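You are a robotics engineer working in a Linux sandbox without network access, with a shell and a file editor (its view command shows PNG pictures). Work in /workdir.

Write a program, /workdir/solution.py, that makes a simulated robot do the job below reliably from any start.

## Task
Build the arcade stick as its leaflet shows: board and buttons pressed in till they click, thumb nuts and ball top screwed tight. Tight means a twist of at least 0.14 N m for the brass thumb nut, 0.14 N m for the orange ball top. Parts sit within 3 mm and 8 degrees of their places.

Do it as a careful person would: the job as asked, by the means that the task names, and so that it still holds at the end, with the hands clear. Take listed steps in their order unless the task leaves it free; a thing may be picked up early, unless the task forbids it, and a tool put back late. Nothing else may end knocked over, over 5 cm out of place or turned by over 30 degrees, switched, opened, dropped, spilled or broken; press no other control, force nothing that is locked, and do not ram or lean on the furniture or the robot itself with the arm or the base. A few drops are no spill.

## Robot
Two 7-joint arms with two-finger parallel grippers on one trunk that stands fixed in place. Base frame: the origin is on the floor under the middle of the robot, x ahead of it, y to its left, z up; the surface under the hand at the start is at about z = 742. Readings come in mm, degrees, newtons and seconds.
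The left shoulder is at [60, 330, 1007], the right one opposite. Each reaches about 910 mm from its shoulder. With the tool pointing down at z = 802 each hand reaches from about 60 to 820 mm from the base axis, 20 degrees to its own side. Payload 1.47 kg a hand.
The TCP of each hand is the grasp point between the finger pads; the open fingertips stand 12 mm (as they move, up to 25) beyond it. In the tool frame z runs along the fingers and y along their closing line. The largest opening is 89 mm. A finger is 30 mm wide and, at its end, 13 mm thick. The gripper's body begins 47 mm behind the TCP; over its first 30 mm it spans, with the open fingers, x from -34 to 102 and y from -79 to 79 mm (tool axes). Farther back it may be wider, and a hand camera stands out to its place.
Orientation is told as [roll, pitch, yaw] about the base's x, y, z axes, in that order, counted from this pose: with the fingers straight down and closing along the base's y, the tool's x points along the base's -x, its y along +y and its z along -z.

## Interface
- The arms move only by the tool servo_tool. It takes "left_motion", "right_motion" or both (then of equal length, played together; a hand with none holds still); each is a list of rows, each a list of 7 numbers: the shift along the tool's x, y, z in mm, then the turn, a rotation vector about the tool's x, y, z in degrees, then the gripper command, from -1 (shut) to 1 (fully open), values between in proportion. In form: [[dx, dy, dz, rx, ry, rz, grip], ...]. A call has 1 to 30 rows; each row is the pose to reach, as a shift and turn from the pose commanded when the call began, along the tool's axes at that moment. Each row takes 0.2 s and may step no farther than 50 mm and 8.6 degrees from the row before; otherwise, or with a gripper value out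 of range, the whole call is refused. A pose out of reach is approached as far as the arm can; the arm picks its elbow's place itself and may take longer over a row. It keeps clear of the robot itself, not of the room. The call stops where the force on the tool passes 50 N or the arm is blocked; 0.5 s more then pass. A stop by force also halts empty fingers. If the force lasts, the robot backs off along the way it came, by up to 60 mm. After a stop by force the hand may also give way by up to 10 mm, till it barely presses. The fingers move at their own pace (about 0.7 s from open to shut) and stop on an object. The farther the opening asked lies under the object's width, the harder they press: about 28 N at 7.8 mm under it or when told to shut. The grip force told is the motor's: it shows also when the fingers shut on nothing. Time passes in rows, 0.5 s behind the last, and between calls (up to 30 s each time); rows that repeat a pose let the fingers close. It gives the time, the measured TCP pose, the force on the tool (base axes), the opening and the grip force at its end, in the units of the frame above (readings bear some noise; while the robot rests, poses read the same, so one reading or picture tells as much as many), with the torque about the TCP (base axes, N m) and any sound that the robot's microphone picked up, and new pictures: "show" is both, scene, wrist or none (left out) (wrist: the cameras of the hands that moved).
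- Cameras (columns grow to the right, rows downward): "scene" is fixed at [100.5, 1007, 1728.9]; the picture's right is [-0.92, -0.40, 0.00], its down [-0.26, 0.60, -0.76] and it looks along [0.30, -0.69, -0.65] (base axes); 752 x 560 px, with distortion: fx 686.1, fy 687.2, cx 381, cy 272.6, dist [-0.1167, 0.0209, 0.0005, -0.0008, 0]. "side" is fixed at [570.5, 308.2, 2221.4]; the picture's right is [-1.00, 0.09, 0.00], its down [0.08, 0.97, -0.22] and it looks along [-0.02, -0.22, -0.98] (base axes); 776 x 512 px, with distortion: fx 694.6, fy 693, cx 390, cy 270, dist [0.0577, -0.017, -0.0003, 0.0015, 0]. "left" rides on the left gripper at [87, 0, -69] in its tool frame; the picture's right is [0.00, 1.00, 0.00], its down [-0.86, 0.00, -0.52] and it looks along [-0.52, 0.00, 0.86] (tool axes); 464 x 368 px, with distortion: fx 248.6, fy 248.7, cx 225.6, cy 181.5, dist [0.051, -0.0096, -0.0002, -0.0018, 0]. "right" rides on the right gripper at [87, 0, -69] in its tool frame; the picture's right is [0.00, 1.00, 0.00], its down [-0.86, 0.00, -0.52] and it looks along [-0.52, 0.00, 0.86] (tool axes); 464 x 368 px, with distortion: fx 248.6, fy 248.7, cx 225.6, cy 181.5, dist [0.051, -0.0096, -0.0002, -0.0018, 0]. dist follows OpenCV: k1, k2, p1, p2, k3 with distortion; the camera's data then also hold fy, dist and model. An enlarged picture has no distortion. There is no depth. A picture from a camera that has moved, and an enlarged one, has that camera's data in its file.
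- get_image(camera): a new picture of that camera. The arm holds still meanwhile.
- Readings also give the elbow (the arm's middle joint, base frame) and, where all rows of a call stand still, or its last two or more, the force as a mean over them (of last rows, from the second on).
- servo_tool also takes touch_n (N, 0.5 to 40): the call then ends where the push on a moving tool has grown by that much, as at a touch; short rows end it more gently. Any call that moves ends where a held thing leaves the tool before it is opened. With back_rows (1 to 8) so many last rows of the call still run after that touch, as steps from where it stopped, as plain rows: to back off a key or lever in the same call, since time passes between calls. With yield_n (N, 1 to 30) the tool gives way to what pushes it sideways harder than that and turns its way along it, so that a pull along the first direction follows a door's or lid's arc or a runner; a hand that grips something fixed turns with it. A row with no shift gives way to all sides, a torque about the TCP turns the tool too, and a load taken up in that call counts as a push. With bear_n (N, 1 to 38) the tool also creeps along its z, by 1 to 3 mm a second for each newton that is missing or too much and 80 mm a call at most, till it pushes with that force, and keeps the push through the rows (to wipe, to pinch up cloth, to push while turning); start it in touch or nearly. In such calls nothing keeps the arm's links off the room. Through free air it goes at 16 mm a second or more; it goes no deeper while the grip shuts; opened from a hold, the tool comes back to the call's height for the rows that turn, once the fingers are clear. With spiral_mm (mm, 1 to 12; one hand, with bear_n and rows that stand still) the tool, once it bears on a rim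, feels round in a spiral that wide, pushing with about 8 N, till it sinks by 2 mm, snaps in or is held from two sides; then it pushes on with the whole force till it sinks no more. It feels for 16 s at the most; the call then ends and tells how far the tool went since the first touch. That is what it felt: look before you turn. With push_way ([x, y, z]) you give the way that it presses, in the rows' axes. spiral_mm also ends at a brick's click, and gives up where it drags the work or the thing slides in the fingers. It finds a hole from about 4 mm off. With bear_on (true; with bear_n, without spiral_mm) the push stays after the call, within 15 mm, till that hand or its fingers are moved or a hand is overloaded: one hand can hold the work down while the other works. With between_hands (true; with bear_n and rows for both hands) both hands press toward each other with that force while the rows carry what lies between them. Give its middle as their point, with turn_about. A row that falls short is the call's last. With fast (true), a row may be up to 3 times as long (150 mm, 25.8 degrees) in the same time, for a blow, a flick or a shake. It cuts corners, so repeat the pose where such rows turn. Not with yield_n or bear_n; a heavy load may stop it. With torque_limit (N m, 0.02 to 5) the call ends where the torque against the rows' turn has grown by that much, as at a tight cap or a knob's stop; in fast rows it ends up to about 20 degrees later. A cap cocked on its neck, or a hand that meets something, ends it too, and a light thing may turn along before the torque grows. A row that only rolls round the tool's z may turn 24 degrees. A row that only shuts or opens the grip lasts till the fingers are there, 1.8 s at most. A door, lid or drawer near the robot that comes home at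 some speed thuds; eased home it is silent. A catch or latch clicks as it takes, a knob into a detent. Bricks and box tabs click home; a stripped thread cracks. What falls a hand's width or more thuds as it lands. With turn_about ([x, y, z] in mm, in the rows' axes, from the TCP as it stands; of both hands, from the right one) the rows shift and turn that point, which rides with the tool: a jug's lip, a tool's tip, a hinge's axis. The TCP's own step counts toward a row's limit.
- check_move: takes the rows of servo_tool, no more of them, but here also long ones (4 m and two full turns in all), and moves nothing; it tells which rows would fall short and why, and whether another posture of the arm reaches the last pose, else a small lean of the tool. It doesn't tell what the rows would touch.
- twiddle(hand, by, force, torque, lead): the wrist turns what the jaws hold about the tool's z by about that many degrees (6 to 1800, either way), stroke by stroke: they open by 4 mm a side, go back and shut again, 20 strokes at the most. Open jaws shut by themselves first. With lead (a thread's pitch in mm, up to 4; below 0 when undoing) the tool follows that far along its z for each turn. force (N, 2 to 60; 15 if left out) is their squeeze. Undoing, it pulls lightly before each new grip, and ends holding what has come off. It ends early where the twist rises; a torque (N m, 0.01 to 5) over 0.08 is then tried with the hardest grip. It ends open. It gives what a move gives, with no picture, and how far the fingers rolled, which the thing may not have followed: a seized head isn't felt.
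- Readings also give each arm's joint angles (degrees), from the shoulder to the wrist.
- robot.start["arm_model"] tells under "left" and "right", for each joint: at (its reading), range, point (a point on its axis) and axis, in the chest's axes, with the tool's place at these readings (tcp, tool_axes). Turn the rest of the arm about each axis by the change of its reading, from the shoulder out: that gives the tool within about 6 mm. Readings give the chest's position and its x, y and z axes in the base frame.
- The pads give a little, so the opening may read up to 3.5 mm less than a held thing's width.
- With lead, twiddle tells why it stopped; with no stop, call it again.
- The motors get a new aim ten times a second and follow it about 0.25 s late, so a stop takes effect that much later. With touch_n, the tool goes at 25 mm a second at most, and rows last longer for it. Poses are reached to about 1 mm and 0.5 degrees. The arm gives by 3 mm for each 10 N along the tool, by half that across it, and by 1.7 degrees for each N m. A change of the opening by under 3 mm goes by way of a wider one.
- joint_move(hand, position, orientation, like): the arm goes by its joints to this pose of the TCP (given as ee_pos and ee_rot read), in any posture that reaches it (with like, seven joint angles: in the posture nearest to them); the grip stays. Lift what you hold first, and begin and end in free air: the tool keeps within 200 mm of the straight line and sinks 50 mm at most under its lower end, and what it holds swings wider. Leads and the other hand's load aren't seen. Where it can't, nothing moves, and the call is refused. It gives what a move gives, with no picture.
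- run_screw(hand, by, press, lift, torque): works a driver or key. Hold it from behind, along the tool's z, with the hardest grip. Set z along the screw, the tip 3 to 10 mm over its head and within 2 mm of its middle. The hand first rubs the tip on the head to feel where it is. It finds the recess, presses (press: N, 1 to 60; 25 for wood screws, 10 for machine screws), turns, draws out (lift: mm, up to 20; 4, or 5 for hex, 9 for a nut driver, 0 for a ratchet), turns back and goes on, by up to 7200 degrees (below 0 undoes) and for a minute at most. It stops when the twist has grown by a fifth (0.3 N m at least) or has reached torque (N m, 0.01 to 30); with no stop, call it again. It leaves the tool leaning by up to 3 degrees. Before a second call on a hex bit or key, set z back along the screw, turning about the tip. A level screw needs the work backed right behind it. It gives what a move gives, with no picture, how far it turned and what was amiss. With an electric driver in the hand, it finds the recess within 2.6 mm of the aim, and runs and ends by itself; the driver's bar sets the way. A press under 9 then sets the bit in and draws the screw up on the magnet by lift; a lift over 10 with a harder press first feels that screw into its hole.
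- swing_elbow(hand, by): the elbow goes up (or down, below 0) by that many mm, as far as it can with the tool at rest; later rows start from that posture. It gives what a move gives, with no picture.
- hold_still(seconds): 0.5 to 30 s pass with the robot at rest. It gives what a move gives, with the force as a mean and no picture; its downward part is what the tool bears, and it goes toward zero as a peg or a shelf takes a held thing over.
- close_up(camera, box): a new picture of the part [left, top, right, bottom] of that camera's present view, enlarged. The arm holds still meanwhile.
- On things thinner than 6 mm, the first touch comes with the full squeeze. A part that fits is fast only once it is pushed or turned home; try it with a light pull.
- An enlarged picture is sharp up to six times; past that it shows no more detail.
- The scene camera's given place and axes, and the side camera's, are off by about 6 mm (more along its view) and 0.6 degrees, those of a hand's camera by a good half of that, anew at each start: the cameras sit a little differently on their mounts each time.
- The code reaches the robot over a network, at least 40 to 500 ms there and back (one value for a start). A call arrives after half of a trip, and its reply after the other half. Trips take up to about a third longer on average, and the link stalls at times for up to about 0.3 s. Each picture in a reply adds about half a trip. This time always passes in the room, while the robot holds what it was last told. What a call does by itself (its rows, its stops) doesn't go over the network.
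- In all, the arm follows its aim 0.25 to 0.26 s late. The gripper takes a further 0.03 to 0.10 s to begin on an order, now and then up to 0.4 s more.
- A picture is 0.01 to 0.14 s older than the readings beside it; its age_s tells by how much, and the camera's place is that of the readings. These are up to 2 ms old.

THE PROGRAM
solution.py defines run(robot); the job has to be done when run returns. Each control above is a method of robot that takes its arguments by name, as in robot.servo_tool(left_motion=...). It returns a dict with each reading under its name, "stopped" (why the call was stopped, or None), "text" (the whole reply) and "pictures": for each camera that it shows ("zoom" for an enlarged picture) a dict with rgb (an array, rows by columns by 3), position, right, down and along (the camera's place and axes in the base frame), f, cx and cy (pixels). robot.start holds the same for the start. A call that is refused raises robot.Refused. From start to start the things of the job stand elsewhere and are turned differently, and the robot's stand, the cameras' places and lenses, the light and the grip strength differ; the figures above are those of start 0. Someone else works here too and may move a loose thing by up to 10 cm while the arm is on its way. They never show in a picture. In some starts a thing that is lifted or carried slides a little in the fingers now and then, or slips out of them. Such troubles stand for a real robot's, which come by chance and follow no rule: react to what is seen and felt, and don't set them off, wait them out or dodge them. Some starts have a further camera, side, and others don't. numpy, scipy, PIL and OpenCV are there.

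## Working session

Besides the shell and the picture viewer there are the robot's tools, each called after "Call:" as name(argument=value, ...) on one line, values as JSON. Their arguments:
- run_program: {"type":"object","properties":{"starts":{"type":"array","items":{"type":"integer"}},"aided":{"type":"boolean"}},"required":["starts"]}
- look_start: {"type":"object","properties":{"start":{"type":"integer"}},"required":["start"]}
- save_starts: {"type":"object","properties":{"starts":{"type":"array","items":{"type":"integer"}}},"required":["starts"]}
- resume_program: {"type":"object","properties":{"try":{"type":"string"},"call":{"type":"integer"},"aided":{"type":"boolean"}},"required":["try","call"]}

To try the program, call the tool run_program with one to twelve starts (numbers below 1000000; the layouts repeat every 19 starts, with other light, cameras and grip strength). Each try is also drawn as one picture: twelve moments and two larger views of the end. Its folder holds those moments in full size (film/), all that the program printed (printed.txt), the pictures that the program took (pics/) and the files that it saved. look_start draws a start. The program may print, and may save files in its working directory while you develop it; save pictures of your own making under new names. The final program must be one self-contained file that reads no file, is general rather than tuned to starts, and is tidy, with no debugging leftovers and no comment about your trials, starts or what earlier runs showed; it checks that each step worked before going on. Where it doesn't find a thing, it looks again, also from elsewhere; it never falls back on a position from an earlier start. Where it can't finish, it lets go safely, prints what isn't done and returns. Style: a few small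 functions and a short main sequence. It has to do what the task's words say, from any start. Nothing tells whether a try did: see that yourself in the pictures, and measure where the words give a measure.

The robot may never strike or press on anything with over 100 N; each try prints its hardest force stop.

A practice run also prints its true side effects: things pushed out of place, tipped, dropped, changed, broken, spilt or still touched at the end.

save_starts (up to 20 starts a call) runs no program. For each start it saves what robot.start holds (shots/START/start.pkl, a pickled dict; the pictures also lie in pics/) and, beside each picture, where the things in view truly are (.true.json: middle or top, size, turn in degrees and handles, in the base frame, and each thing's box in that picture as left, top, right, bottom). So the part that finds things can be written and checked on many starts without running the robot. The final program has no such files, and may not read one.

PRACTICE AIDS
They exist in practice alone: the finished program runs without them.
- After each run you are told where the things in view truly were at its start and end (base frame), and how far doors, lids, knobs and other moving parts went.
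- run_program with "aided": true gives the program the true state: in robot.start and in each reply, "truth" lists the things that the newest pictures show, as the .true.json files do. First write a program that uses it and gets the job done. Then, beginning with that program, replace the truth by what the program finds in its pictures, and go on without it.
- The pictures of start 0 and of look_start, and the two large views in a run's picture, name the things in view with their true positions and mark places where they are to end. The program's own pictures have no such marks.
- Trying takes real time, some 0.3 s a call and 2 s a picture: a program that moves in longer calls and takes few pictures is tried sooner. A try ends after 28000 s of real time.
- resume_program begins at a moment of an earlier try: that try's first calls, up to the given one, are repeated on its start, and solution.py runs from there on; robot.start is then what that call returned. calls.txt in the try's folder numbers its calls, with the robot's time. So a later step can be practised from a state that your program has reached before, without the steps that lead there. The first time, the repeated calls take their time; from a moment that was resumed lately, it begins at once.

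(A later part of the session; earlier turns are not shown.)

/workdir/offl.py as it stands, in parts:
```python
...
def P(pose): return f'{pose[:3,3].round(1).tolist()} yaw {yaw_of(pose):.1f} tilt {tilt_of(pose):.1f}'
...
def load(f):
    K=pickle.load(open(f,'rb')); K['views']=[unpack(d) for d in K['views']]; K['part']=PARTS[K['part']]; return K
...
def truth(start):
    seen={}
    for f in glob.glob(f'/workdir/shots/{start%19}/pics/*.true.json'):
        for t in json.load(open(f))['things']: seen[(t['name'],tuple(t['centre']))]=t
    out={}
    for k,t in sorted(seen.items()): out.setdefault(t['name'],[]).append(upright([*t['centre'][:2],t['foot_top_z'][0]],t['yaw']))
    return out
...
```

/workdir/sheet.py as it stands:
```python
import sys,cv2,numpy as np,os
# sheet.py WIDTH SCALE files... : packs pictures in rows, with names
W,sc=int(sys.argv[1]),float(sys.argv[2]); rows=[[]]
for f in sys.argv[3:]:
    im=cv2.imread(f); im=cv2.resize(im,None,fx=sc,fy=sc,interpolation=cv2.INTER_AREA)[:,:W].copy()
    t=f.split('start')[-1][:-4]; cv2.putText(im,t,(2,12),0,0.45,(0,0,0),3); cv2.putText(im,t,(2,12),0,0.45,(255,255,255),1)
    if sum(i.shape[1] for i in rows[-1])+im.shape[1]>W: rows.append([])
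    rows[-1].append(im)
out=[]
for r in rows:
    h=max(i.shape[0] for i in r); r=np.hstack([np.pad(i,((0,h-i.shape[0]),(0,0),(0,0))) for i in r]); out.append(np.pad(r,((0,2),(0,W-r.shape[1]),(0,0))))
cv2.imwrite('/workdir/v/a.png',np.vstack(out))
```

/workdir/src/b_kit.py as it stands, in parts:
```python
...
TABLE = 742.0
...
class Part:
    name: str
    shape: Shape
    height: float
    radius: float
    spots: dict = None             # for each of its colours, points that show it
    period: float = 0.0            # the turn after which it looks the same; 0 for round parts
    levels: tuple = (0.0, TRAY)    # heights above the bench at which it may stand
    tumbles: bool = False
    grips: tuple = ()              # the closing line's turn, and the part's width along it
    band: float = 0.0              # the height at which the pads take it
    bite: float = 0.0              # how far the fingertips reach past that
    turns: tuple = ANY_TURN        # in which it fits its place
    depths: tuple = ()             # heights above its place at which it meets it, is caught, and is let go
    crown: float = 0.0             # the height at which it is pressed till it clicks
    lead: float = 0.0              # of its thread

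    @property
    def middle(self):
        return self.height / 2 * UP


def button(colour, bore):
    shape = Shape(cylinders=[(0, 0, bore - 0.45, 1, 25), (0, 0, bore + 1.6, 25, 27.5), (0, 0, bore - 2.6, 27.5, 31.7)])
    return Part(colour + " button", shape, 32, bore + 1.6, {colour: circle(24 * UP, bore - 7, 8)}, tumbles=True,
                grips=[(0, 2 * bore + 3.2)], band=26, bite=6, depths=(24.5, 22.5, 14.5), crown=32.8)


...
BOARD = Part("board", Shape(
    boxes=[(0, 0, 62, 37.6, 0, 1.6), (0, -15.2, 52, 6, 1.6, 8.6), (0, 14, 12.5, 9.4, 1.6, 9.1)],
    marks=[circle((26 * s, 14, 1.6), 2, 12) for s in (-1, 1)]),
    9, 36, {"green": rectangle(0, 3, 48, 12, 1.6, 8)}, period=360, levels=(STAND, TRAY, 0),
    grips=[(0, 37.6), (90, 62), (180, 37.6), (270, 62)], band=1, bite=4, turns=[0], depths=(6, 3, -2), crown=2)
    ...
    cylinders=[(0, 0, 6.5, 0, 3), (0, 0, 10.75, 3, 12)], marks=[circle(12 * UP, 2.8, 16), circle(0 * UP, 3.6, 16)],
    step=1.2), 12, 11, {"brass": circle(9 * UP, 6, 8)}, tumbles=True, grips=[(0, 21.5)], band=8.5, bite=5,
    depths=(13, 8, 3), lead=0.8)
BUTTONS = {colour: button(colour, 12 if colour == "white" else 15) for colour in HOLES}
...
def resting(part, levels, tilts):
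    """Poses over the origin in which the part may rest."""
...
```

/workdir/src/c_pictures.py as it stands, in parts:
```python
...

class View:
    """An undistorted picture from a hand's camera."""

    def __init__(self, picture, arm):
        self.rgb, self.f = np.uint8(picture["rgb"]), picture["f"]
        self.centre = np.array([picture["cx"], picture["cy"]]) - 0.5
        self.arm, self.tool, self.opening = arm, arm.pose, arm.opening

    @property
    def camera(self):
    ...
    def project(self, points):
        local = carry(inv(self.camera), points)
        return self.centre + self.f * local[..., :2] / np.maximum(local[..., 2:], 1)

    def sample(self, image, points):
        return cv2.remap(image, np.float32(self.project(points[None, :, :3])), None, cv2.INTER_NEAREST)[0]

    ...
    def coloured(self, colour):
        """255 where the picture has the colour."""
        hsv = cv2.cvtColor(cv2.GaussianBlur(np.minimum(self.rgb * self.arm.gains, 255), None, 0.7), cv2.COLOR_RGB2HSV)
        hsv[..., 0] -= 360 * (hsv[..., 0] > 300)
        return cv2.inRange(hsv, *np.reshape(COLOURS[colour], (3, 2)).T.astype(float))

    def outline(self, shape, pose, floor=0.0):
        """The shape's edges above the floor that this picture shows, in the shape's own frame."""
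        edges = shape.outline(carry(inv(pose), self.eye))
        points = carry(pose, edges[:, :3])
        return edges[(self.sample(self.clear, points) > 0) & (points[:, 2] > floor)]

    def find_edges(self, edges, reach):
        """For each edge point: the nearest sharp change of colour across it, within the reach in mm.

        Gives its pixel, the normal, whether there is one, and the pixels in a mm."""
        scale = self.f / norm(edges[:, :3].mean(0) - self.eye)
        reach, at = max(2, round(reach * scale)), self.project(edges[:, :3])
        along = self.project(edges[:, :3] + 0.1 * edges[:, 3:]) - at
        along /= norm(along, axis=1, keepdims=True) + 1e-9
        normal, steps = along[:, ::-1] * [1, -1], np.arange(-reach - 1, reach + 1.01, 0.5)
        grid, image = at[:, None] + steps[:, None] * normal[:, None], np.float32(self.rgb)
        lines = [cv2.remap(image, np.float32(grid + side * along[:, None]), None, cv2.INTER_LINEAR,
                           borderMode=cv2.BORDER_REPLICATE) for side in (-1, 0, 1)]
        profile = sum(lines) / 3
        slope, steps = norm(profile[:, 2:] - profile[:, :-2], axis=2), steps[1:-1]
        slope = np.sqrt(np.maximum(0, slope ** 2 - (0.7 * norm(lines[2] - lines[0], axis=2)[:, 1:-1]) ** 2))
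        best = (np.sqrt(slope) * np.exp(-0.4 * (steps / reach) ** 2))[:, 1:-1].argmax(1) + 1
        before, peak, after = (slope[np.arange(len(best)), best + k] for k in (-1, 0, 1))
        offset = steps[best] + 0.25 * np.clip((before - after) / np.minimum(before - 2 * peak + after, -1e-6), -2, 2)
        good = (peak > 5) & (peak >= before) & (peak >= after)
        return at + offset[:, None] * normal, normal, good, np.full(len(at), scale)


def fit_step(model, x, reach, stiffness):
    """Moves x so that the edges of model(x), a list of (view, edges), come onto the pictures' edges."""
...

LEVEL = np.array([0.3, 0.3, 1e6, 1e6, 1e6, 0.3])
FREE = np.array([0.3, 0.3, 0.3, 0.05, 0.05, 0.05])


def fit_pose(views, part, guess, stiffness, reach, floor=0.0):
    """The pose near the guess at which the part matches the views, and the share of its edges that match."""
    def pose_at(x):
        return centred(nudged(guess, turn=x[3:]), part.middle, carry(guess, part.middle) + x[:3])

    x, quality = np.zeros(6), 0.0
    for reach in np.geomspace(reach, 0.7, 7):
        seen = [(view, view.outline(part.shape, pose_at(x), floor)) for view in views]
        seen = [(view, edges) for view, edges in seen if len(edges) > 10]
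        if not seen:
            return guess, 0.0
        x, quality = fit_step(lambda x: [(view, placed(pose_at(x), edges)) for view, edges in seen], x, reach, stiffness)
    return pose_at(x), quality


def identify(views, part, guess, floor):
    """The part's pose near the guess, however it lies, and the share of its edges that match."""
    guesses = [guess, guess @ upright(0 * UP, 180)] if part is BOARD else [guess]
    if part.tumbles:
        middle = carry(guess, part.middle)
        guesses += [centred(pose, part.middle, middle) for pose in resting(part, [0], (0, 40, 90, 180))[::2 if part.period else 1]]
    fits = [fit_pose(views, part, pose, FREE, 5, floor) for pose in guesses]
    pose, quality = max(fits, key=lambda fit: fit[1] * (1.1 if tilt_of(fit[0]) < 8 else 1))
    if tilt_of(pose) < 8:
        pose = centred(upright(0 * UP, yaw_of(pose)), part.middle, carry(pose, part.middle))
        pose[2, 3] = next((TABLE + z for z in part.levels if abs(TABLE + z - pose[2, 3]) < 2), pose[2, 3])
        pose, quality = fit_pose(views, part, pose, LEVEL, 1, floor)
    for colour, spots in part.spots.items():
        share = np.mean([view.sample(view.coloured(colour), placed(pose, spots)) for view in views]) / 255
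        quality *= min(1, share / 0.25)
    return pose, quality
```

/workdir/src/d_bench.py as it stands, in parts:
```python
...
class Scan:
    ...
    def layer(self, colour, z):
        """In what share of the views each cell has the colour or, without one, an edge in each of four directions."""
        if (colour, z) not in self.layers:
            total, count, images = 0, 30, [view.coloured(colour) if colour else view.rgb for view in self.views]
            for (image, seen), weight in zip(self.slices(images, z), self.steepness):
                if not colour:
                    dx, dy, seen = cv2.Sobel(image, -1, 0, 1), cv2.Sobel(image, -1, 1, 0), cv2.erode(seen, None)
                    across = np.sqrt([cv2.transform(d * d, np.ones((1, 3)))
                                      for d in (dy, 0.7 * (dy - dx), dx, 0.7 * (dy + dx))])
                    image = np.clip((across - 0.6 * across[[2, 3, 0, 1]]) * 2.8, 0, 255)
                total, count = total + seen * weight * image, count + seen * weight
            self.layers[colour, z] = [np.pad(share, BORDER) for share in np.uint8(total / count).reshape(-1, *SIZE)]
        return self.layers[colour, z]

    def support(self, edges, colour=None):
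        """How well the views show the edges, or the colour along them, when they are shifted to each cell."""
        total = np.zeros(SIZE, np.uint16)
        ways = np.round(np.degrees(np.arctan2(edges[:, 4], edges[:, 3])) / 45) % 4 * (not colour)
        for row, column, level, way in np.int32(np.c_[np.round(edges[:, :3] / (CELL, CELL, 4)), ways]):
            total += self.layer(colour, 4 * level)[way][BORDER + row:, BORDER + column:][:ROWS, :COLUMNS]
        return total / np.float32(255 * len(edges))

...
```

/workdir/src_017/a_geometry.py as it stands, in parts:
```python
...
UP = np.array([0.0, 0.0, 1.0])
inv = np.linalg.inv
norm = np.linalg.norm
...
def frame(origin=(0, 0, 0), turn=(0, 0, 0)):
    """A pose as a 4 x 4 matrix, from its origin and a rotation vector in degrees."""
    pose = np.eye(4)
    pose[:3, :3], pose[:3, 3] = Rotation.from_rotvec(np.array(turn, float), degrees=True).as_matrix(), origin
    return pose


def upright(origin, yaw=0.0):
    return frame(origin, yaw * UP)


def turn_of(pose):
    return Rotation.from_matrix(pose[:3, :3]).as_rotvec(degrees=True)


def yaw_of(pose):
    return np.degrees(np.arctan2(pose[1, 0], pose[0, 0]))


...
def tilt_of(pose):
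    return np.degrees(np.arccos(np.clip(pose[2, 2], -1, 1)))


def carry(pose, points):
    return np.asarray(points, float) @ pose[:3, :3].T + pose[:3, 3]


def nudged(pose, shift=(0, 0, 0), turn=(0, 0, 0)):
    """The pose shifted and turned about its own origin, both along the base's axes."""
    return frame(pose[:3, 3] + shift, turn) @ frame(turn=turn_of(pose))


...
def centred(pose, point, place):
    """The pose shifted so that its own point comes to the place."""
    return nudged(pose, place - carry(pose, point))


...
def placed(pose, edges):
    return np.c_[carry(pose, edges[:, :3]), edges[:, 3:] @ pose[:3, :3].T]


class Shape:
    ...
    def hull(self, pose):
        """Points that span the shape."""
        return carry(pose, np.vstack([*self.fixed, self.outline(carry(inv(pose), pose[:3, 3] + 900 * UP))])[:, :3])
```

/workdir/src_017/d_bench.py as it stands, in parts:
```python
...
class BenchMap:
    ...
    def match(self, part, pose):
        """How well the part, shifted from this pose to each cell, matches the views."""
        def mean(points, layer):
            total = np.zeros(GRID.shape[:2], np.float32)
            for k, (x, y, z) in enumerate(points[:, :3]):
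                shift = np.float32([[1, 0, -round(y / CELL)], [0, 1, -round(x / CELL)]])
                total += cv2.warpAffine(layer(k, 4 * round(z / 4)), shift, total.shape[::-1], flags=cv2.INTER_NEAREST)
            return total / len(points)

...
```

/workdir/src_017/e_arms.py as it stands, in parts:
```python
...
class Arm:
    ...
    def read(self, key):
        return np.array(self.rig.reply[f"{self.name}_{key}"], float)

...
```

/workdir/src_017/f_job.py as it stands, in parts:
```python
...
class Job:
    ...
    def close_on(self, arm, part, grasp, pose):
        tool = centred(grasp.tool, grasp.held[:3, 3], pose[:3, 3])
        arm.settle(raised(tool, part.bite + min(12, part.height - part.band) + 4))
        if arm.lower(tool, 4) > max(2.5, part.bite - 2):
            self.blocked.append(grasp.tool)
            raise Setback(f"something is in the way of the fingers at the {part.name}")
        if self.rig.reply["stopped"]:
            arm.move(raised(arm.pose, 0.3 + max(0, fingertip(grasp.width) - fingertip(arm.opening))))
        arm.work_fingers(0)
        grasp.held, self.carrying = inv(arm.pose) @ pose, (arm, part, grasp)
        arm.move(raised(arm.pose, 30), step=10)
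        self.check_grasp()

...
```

View /workdir/v/a.png

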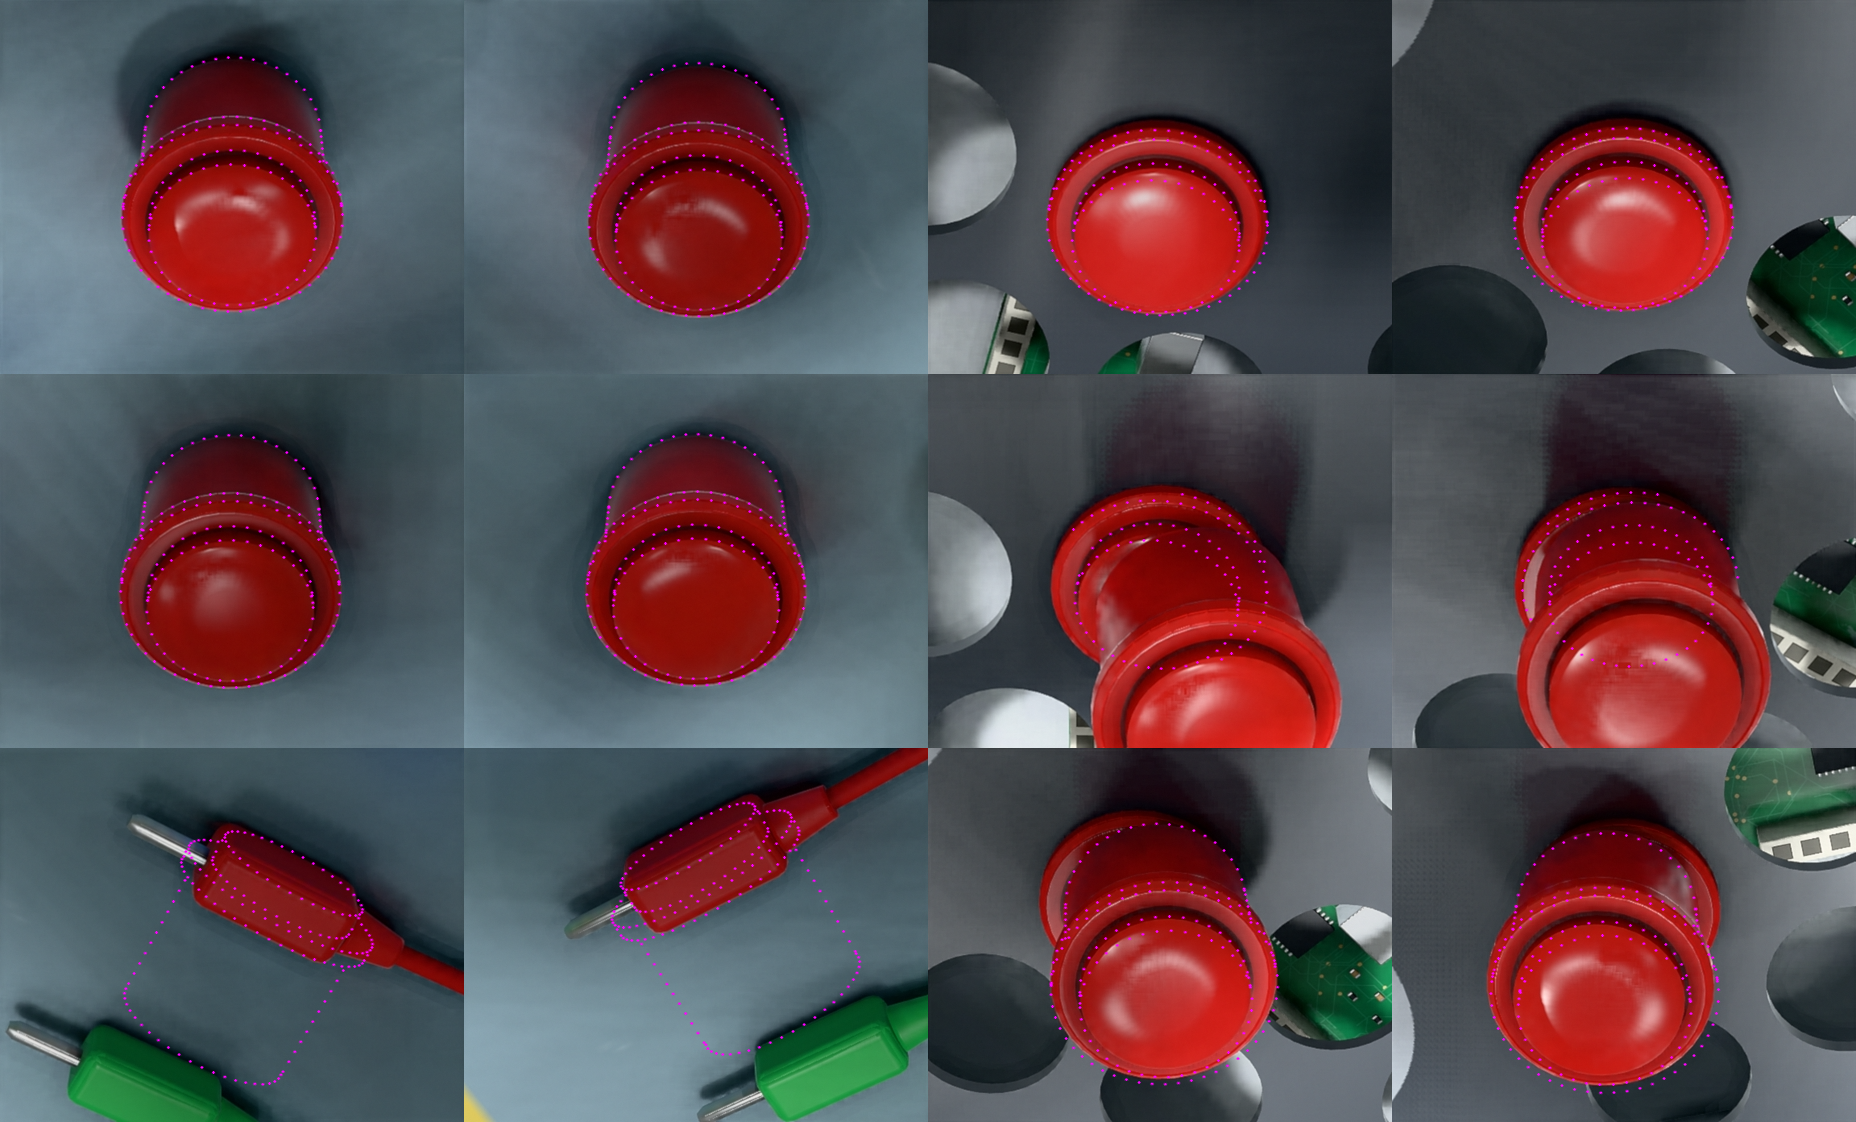

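```bash
cd /workdir && python3 - <<'E'
p='/workdir/src/c_pictures.py'; s=open(p).read()
s=s.replace('''class View:
''','''def edge_images(image):
    """For four directions, how strong an edge the image has along it, up to 255."""
    dx, dy = cv2.Sobel(image, cv2.CV_32F, 1, 0), cv2.Sobel(image, cv2.CV_32F, 0, 1)
    across = np.sqrt([cv2.transform(d * d, np.ones((1, 3))) for d in (dy, 0.7 * (dy - dx), dx, 0.7 * (dy + dx))])
    return np.clip((across - 0.6 * across[[2, 3, 0, 1]]) * 2.8, 0, 255)


def direction_of(x, y):
    return np.int32(np.round(np.degrees(np.arctan2(y, x)) / 45) % 4)


class View:
''')
s=s.replace('''    def find_edges(''','''    def support(self, edges, shifts, blur):
        """How well the picture shows the edges after each shift, seen with the blur in mm."""
        zoom = min(1, norm(edges[:, :3].mean(0) - self.eye) / self.f / blur)
        strength = edge_images(cv2.resize(self.rgb, None, fx=zoom, fy=zoom, interpolation=cv2.INTER_AREA))
        at, middle = self.project(edges[:, :3]), edges[:, :3].mean(0)
        ways = direction_of(*(self.project(edges[:, :3] + edges[:, 3:]) - at).T)
        pixels = np.float32((at + (self.project(middle + shifts) - self.project(middle))[:, None] + 0.5) * zoom - 0.5)
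        return sum(cv2.remap(strength[way], pixels[:, ways == way], None, cv2.INTER_LINEAR).sum(1) for way in set(ways))

    def find_edges(''')
s=s.replace('''def identify(''','''def best_shift(views, part, guess, reach, floor=0.0):
    """The guess shifted, within the reach, to where the views show most of the part's edges."""
    steps = np.linspace(-reach, reach, 19)
    shifts, score = np.array(list(product(steps, steps, steps if len(views) > 1 else [0]))), 0
    for view in views:
        edges = placed(guess, view.outline(part.shape, guess, floor))
        if len(edges):
            score += view.support(edges[::len(edges) // 120 + 1], shifts, BLUR * reach)
    return nudged(guess, shifts[np.argmax(score)])


BLUR = 0.1


def identify(''')
open(p,'w').write(s)
p='/workdir/src/d_bench.py'; s=open(p).read()
a=s.index("                    dx, dy, seen = cv2.Sobel"); b=s.index("                total, count = total + seen * weight")
s=s[:a]+"                    image, seen = edge_images(image), cv2.erode(seen, None)\n"+s[b:]
s=s.replace("ways = np.round(np.degrees(np.arctan2(edges[:, 4], edges[:, 3])) / 45) % 4 * (not colour)","ways = direction_of(*edges[:, 3:5].T) * (not colour)")
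# the grid's rows are x and its columns y
s=s.replace("direction_of(*edges[:, 3:5].T)","direction_of(edges[:, 4], edges[:, 3])")
open(p,'w').write(s)
E
cat > t10.py <<'E'
exec(open('offl.py').read())
cv2.setNumThreads(1)
rng=np.random.default_rng(0); tests=[]
F=sorted(glob.glob('runs/017_start*/k*_id_*.pkl')+glob.glob('runs/017_start*/k*_check_*.pkl'))
BAD=['start0/k055','start0/k058','11/k075','11/k078','11/k081']; G={}
for f in F:
    if not any(b in f for b in BAD): G.setdefault(f.split('_',2)[2][:-4].replace('check_grasp','hand'),[]).append(f)
for n,L in G.items():
    for k in rng.permutation(len(L))[:6]:
        d=load(L[k]); V,part,fl=d['views'],d['part'],d.get('floor',0)
        ref=max([fit_pose(V,part,g,st,r,fl) for g in (d['pose'],d['guess']) for st,r in ((FREE,1),(FREE,3))],key=lambda x:x[1])
        if ref[1]<0.5: print('low',L[k],ref[1]); continue
        for j in range(3): tests.append((n,V,part,fl,ref,centred(nudged(ref[0],turn=(0,0,rng.uniform(-1,1)*min(10,150/part.radius))),part.middle,carry(ref[0],part.middle)+rng.uniform(-1,1,3)*(5,5,3))))
def A(V,part,g,fl): return fit_pose(V,part,g,FREE,5,fl)
def B(V,part,g,fl): return fit_pose(V,part,best_shift(V,part,g,7,fl),FREE,R,fl)
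def C(V,part,g,fl):
    g=best_shift(V,part,g,7,fl); return max([fit_pose(V,part,g,FREE,r,fl) for r in (1.2,4)],key=lambda x:x[1])
for fn,BLUR,R in eval(sys.argv[1]):
    Q={}; t=time.time()
    for n,V,part,fl,ref,g in tests:
        p,q=fn(V,part,g,fl); Q.setdefault(n,[]).append(norm(carry(p,part.middle)-carry(ref[0],part.middle))<1 and abs(tilt_of(p)-tilt_of(ref[0]))<3 or q>=ref[1])
    print(fn.__name__,BLUR,R,f'{(time.time()-t)/len(tests):.2f}s',' '.join(f'{n}:{sum(q)}/{len(q)}' for n,q in Q.items()),flush=True)
E
(python3 t10.py "[(A,0,0),(B,0.1,1.5),(B,0.1,3)]" > /tmp/a.txt 2>&1 & python3 t10.py "[(B,0.07,1.5),(B,0.15,1.5),(C,0.1,0)]" > /tmp/b.txt 2>&1; wait); cat /tmp/a.txt /tmp/b.txt
```

```text
A 0 0 0.09s id_case:14/18 id_lever:18/18 hand_lever:17/18 id_board:17/18 hand_board:10/18 id_top:17/18 hand_top:16/18 id_thumb:14/18 hand_thumb:8/18 id_red:10/15 hand_red:7/18
B 0.1 1.5 0.15s id_case:18/18 id_lever:18/18 hand_lever:18/18 id_board:18/18 hand_board:16/18 id_top:18/18 hand_top:18/18 id_thumb:18/18 hand_thumb:18/18 id_red:15/15 hand_red:18/18
B 0.1 3 0.16s id_case:18/18 id_lever:18/18 hand_lever:18/18 id_board:18/18 hand_board:13/18 id_top:18/18 hand_top:18/18 id_thumb:18/18 hand_thumb:18/18 id_red:12/15 hand_red:11/18
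B 0.07 1.5 0.13s id_case:18/18 id_lever:18/18 hand_lever:18/18 id_board:18/18 hand_board:16/18 id_top:18/18 hand_top:18/18 id_thumb:18/18 hand_thumb:18/18 id_red:15/15 hand_red:18/18
B 0.15 1.5 0.14s id_case:18/18 id_lever:18/18 hand_lever:18/18 id_board:18/18 hand_board:16/18 id_top:18/18 hand_top:18/18 id_thumb:18/18 hand_thumb:18/18 id_red:15/15 hand_red:18/18
C 0.1 0 0.23s id_case:18/18 id_lever:18/18 hand_lever:18/18 id_board:18/18 hand_board:15/18 id_top:18/18 hand_top:18/18 id_thumb:18/18 hand_thumb:18/18 id_red:15/15 hand_red:17/18
```

```bash
cd /workdir && python3 - <<'E'
p='/workdir/src/c_pictures.py'; s=open(p).read()
a=s.index('LEVEL = np.array')
s=s[:a]+'''LEVEL = np.array([0.3, 0.3, 1e6, 1e6, 1e6, 0.3])
FREE = np.array([0.3, 0.3, 0.3, 0.05, 0.05, 0.05])


def best_shift(views, part, guess, floor, reach=8):
    """The guess shifted to where the views show most of the part's edges."""
    steps = np.linspace(-reach, reach, 19)
    shifts, score = np.array(list(product(steps, steps, steps if len(views) > 1 else [0]))), 0
    for view in views:
        edges = placed(guess, view.outline(part.shape, guess, floor))
        if len(edges):
            score += view.support(edges[::len(edges) // 120 + 1], shifts, reach / 10)
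    return nudged(guess, shifts[np.argmax(score)]) if np.any(score) else guess


def fit_pose(views, part, guess, stiffness, reach=1.5, floor=0.0):
    """The pose near the guess at which the part matches the views, and the share of its edges that match."""
    def pose_at(x):
        return centred(nudged(guess, turn=x[3:]), part.middle, carry(guess, part.middle) + x[:3])

    x, quality = np.zeros(6), 0.0
    for reach in np.geomspace(reach, 0.7, 6):
        seen = [(view, view.outline(part.shape, pose_at(x), floor)) for view in views]
        seen = [(view, edges) for view, edges in seen if len(edges) > 10]
        if not seen:
            return guess, 0.0
        x, quality = fit_step(lambda x: [(view, placed(pose_at(x), edges)) for view, edges in seen], x, reach, stiffness)
    return pose_at(x), quality


def track(view, part, guess, stiffness=LEVEL):
    return fit_pose([view], part, best_shift([view], part, guess, 0), stiffness)


def identify(views, part, guess, floor):
    """The part's pose near the guess, however it lies, and the share of its edges that match."""
    middle, best = carry(guess, part.middle), (guess, 0.0)
    guesses = [guess, guess @ upright(0 * UP, 180)] if part is BOARD else [guess]
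    others = resting(part, [0], (0, 90, 40, 180)) if part.tumbles else []
    for pose in guesses + [centred(pose, part.middle, middle) for pose in others]:
        pose = best_shift(views, part, pose, floor)
        for reach in (1.5, 4):
            found, quality = fit_pose(views, part, pose, FREE, reach, floor)
            if tilt_of(found) > 8:
                quality *= 0.9 * (part.shape.hull(found)[:, 2].min() > floor - 3 or tilt_of(found) < 45)
            best = max(best, (found, quality), key=lambda fit: fit[1])
        if best[1] > 0.7 and part.tumbles:
            break
    pose, quality = best
    if tilt_of(pose) < 8:
        pose = centred(upright(0 * UP, yaw_of(pose)), part.middle, carry(pose, part.middle))
        pose[2, 3] = next((TABLE + z for z in part.levels if abs(TABLE + z - pose[2, 3]) < 2), pose[2, 3])
        pose = fit_pose(views, part, pose, LEVEL, 1, floor)[0]
    for colour, spots in part.spots.items():
        share = np.mean([view.sample(view.coloured(colour), placed(pose, spots)) for view in views]) / 255
        quality *= min(1, share / 0.25)
    return pose, quality


'''
open(p,'w').write(s)
E
cat > t10.py <<'E'
exec(open('offl.py').read())
cv2.setNumThreads(1)
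F=sorted(glob.glob('runs/017_start*/k*_check_*.pkl')); G={}
for f in F:
    d=load(f); V,part,g=d['views'],d['part'],d['guess']
    l,ql=track(V[0],part,g); p,q=track(V[0],part,g,FREE); R=V[0].tool[:3,:3].T
    G.setdefault(part.name,[]).append(np.r_[R@(carry(l,part.middle)-carry(g,part.middle)),R@(carry(p,part.middle)-carry(g,part.middle)),R@turn_of(p@inv(g)),ql,q])
for n,A in G.items():
    A=np.array(A); print(n,len(A)); print('  mean',A.mean(0)); print('  sd  ',A.std(0)); print('  min ',A.min(0)); print('  max ',A.max(0))
E
cat > t11.py <<'E'
exec(open('offl.py').read())
cv2.setNumThreads(1)
F=sorted(glob.glob('runs/017_start*/k*_id_*.pkl')); G={}
for f in F:
    d=load(f); t=time.time(); p,q=identify(d['views'],d['part'],d['guess'],d['floor']); t=time.time()-t
    G.setdefault(d['part'].name,[]).append((q,t))
    e=norm(carry(p,d['part'].middle)-carry(d['pose'],d['part'].middle))
    if q<0.55 or e>0.7 or abs(tilt_of(p)-tilt_of(d['pose']))>3: print(f[14:],f"{d['q']:.2f} {P(d['pose'])} -> {q:.2f} {P(p)} {t:.1f}s")
for n,A in G.items(): print(n,np.percentile(A,[0,10,50,100],axis=0).T.ravel())
E
(python3 t10.py > /tmp/a.txt 2>&1 & python3 t11.py > /tmp/b.txt 2>&1; wait); cat /tmp/a.txt /tmp/b.txt
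```

```text
Still running in the background as job /tmp/bash_jobs.1000/0a3f6db00383 (pid 5505).
```

```bash
sleep 20; cat /tmp/a.txt /tmp/b.txt; ps aux | grep t1[01] | head
```

```text
lever unit 23
  mean [-0.07  0.07 -0.    0.13  0.05 -0.23  0.08  0.08 -0.04  0.6   0.62]
  sd   [0.18 0.43 0.   0.26 0.43 0.26 0.1  0.33 0.12 0.05 0.05]
  min  [-0.5  -0.67 -0.   -0.44 -0.7  -0.86 -0.09 -0.6  -0.41  0.45  0.5 ]
  max  [0.25 1.25 0.   0.64 1.24 0.32 0.25 0.66 0.18 0.68 0.7 ]
board 20
  mean [-0.19  0.04 -0.    0.27  0.06 -0.67  0.29 -0.13 -0.04  0.67  0.74]
  sd   [0.35 0.36 0.   0.85 0.4  0.75 0.85 0.81 0.55 0.09 0.04]
  min  [-1.1  -0.51 -0.01 -2.84 -0.62 -1.55 -1.59 -1.21 -1.99  0.45  0.67]
  max  [0.36 1.07 0.   1.36 1.21 1.95 1.66 0.98 0.52 0.81 0.81]
top panel 17
  mean [-0.11 -0.09 -0.11 -0.17 -0.1  -0.07 -0.42  0.1   0.33  0.89  0.89]
  sd   [0.25 0.29 0.25 0.24 0.33 0.27 0.43 0.09 0.44 0.04 0.03]
  min  [-0.74 -0.82 -0.74 -0.71 -0.87 -0.82 -1.2  -0.02 -0.23  0.79  0.84]
  max  [0.33 0.56 0.33 0.32 0.77 0.28 0.07 0.32 1.08 0.94 0.96]
thumb nut 31
  mean [-0.1  -0.23  0.   -0.04 -0.22 -0.05  0.06  0.11 -0.03  0.9   0.91]
  sd   [0.23 0.48 0.02 0.33 0.52 0.35 1.25 0.27 0.3  0.04 0.03]
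  min  [-0.74 -1.55 -0.03 -0.56 -1.58 -0.77 -2.27 -0.7  -1.57  0.83  0.84]
  max  [0.29 0.24 0.08 0.75 0.42 0.41 4.46 0.86 0.53 0.96 0.98]
red button 6
  mean [-0.06 -0.02  0.    0.21 -0.04 -0.44  0.11 -0.51  0.01  0.79  0.81]
  sd   [0.15 0.15 0.   0.36 0.19 0.21 0.3  0.39 0.   0.03 0.03]
  min  [-0.37 -0.19 -0.   -0.21 -0.31 -0.69 -0.36 -0.83  0.    0.77  0.77]
  max  [ 0.06  0.26  0.    0.67  0.29 -0.08  0.59  0.15  0.01  0.84  0.85]
```

```bash
cd /workdir && kill -- -$(cat /tmp/bash_jobs.1000/0a3f6db00383/pid); python3 - <<'E'
p='/workdir/src/c_pictures.py'; s=open(p).read()
s=s.replace('''    """The guess shifted to where the views show most of the part's edges."""''','''    """The guess shifted to where the views show most of the part's edges, and a score for that."""''')
s=s.replace('''[0]))), 0
    for view in views:''','''[0]))), np.zeros(1)
    for view in views:''').replace("score += view.support(","score = score + view.support(")
s=s.replace("    return nudged(guess, shifts[np.argmax(score)]) if np.any(score) else guess\n","    return nudged(guess, shifts[score.argmax()] * score.any()), score.max()\n")
s=s.replace("for way in set(ways))\n","for way in set(ways)) / len(ways)\n")
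s=s.replace("best_shift([view], part, guess, 0), stiffness)","best_shift([view], part, guess, 0)[0], stiffness)")
a=s.index('def identify(')
s=s[:a]+'''def best_fit(views, part, guesses, floor):
    """The best fit from the likeliest of the guesses. Only an upright part can reach below the floor."""
    fits, starts = [], sorted((best_shift(views, part, pose, floor) for pose in guesses), key=lambda start: -start[1])
    for (start, _), reach in product(starts[:4], (1.5, 4)):
        pose, quality = fit_pose(views, part, start, FREE, reach, floor)
        possible = tilt_of(pose) < 45 or part.shape.hull(pose)[:, 2].min() > floor - 3
        fits.append((pose, quality * possible * (1 if tilt_of(pose) < 8 else 0.95)))
    return max(fits, key=lambda fit: fit[1])


def identify(views, part, guess, floor):
    """The part's pose near the guess, however it lies, and the share of its edges that match."""
    def in_place(poses):
        return [centred(pose, part.middle, carry(guess, part.middle)) for pose in poses]

    twins = [guess @ frame(turn=(180, 0, 0))] if part.tumbles else [guess @ frame(turn=180 * UP)] if part is BOARD else []
    pose, quality = best_fit(views, part, in_place([guess, *twins]), floor)
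    if part.tumbles and quality < part.match + 0.12:
        pose, quality = best_fit(views, part, in_place([pose, *resting(part, [0], (0, 40, 90, 180))]), floor)
    if tilt_of(pose) < 8:
        pose = centred(upright(0 * UP, yaw_of(pose)), part.middle, carry(pose, part.middle))
        pose[2, 3] = next((TABLE + z for z in part.levels if abs(TABLE + z - pose[2, 3]) < 2), pose[2, 3])
        pose = fit_pose(views, part, pose, LEVEL, 1, floor)[0]
    for colour, spots in part.spots.items():
        share = np.mean([view.sample(view.coloured(colour), placed(pose, spots)) for view in views]) / 255
        quality *= min(1, share / 0.25)
    return pose, quality


'''
open(p,'w').write(s)
p='/workdir/src/b_kit.py'; s=open(p).read()
s=s.replace("    tumbles: bool = False\n","    tumbles: bool = False\n    match: float = 0.4             # the least share of its edges that a close picture must show\n")
s=s.replace('''tumbles=True, grips=[(0, 21.5)], band=8.5, bite=5,
    depths''','''tumbles=True, match=0.6, grips=[(0, 21.5)], band=8.5,
    bite=5, depths''').replace("tumbles=True,\n                grips=[(0, 2 * bore","tumbles=True,\n                match=0.5, grips=[(0, 2 * bore")
open(p,'w').write(s)
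E
sed -i 's/^F=sorted(glob.glob(.runs\/017_start\*\/k\*_id_\*.pkl.))/&[int(sys.argv[1])::2]/' t11.py
(timeout 500 python3 t11.py 0 > /tmp/a.txt 2>&1 & timeout 500 python3 t11.py 1 > /tmp/b.txt 2>&1; wait); cat /tmp/a.txt /tmp/b.txt
```

```text
11/k075_id_red.pkl 0.16 [324.5, -272.7, 768.7] yaw -0.2 tilt 0.0 -> 0.46 [312.0, -257.9, 767.3] yaw 41.0 tilt 38.6 4.2s
11/k078_id_red.pkl 0.08 [296.0, -564.2, 767.7] yaw 1.1 tilt 98.2 -> 0.24 [280.7, -585.3, 762.8] yaw 90.0 tilt 101.0 3.8s
11/k081_id_red.pkl 0.36 [331.1, -272.1, 831.1] yaw -0.0 tilt 170.3 -> 0.83 [330.5, -272.1, 803.6] yaw -0.0 tilt 0.0 0.5s
15/k006_id_lever.pkl 0.49 [651.2, 286.0, 742.0] yaw 5.5 tilt 0.0 -> 0.53 [651.1, 286.0, 742.0] yaw 5.6 tilt 0.0 0.6s
case [0.59 0.61 0.68 0.77 0.63 0.65 0.78 1.15]
lever unit [0.53 0.6  0.64 0.67 0.56 0.57 0.63 1.  ]
board [0.64 0.65 0.72 0.75 0.52 0.53 0.59 0.86]
top panel [0.77 0.82 0.89 0.91 0.32 0.35 0.51 0.68]
thumb nut [0.76 0.84 0.89 0.95 0.5  0.53 0.75 1.06]
red button [0.24 0.33 0.83 0.89 0.53 0.54 0.9  4.16]
0/k055_id_thumb.pkl 0.27 [590.9, -103.5, 751.9] yaw 63.0 tilt 69.7 -> 0.23 [599.9, -112.9, 760.3] yaw -172.4 tilt 35.0 2.8s
0/k058_id_thumb.pkl 0.39 [448.8, -481.0, 746.5] yaw -90.9 tilt 87.8 -> 0.47 [451.9, -485.2, 750.1] yaw -90.3 tilt 90.9 3.0s
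11/k066_id_red.pkl 0.43 [321.6, -273.0, 800.5] yaw 0.4 tilt 170.5 -> 0.85 [323.7, -272.9, 771.6] yaw -91.5 tilt 0.0 0.5s
13/k030_id_case.pkl 0.15 [540.5, -492.0, 742.0] yaw 80.5 tilt 0.0 -> 0.13 [536.5, -495.0, 745.1] yaw 80.5 tilt 0.0 0.7s
2/k085_id_red.pkl 0.45 [386.5, -171.7, 802.5] yaw 0.3 tilt 171.0 -> 0.88 [388.9, -172.0, 771.9] yaw -87.4 tilt 0.0 0.8s
case [0.13 0.57 0.67 0.75 0.62 0.64 0.7  1.26]
lever unit [0.56 0.58 0.63 0.68 0.54 0.57 0.6  1.06]
board [0.59 0.62 0.73 0.85 0.53 0.56 0.65 0.9 ]
top panel [0.78 0.78 0.85 0.9  0.34 0.35 0.46 0.73]
thumb nut [0.23 0.8  0.88 0.94 0.51 0.55 0.8  3.85]
red button [0.85 0.86 0.88 0.9  0.48 0.49 0.51 0.81]
```

```bash
cd /workdir && grep -h "calibrate\|cal_top" runs/017_start10/log.txt runs/017_start9/log.txt | head -12; python3 -c "
exec(open('offl.py').read())
print(P(truth(10)['top panel'][0]),P(truth(9)['top panel'][0]))"; python3 sheet.py 1860 0.57 $(ls runs/017_start10/k*cal_top.jpg | head -2) $(ls runs/017_start9/k*cal_top.jpg | head -2)
```

```text
calibrate right [312.0, 108.0, 762.0] yaw -94.0 tilt 0.0
    t96 [162] r calibrate<calibrate<survey [232.0, -29.1, 973.3] [-0.1, -0.3, -65.0] F[0.0, 0.5, 0.9] o0.1 j[162, 58, -122, 135, 46, 87, -96] 
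    t98 [165] r calibrate<calibrate<survey [172.2, 132.9, 970.6] [0.0, 0.2, -5.7] F[0.5, 0.2, -0.5] o0.1 j[155, 41, -97, 112, 42, 78, -129] right hand out of reach, approached as far as the arm can: row 8 (row 8: the arm would meet the other arm; short by 16.0 mm and 5.0 degrees)
    t100 [169] r calibrate<calibrate<survey [303.0, 67.5, 970.5] [0.1, 0.0, 0.0] F[-0.4, 0.6, 0.3] o0.1 j[143, 33, -98, 115, 34, 73, -148] 
    t102 [173] r calibrate<calibrate<survey [298.2, 157.9, 845.1] [0.1, -0.1, 4.0] F[-0.2, 0.0, 0.6] o0.1 j[120, 45, -68, 106, 48, 63, -150] 
    t106 [182] r calibrate<calibrate<survey [299.6, 162.4, 917.1] [0.2, 14.9, -76.2] F[-0.7, -0.4, -0.5] o0.1 j[130, 45, -85, 112, 63, 69, -82] 
    t110 [189] r calibrate<calibrate<survey [303.1, 160.1, 846.5] [0.1, 0.1, -166.0] F[-0.1, -0.9, -0.2] o0.1 j[124, 65, -84, 103, 67, 80, 11] 
    t113 [195] r calibrate<calibrate<survey [293.8, 90.5, 845.4] [0.1, -0.1, -169.0] F[-0.3, -0.5, -0.1] o0.1 j[128, 35, -74, 121, 42, 56, 21] 
    t116 [200] r calibrate<calibrate<survey [430.3, 89.7, 952.2] [-0.2, -0.3, -169.7] F[0.0, -0.1, 0.0] o0.1 j[102, 37, -70, 94, 36, 75, 15] 
  k002_cal_top q 0.00 [312.0, 108.0, 762.0] yaw -94.0 tilt 0.0 moved [0.0, 0.0, 0.0]
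calibrate right [312.0, 108.0, 762.0] yaw -94.0 tilt 0.0
    t218 [468] r calibrate<calibrate<survey [230.1, -30.6, 976.2] [-0.1, 0.1, -65.1] F[-0.9, -0.4, -1.0] o0.1 j[45, -26, 14, 139, 6, 66, -60] 
[309.0, 119.0, 762.0] yaw -92.0 tilt 0.0 [404.0, -36.0, 762.0] yaw -86.0 tilt 0.0
```

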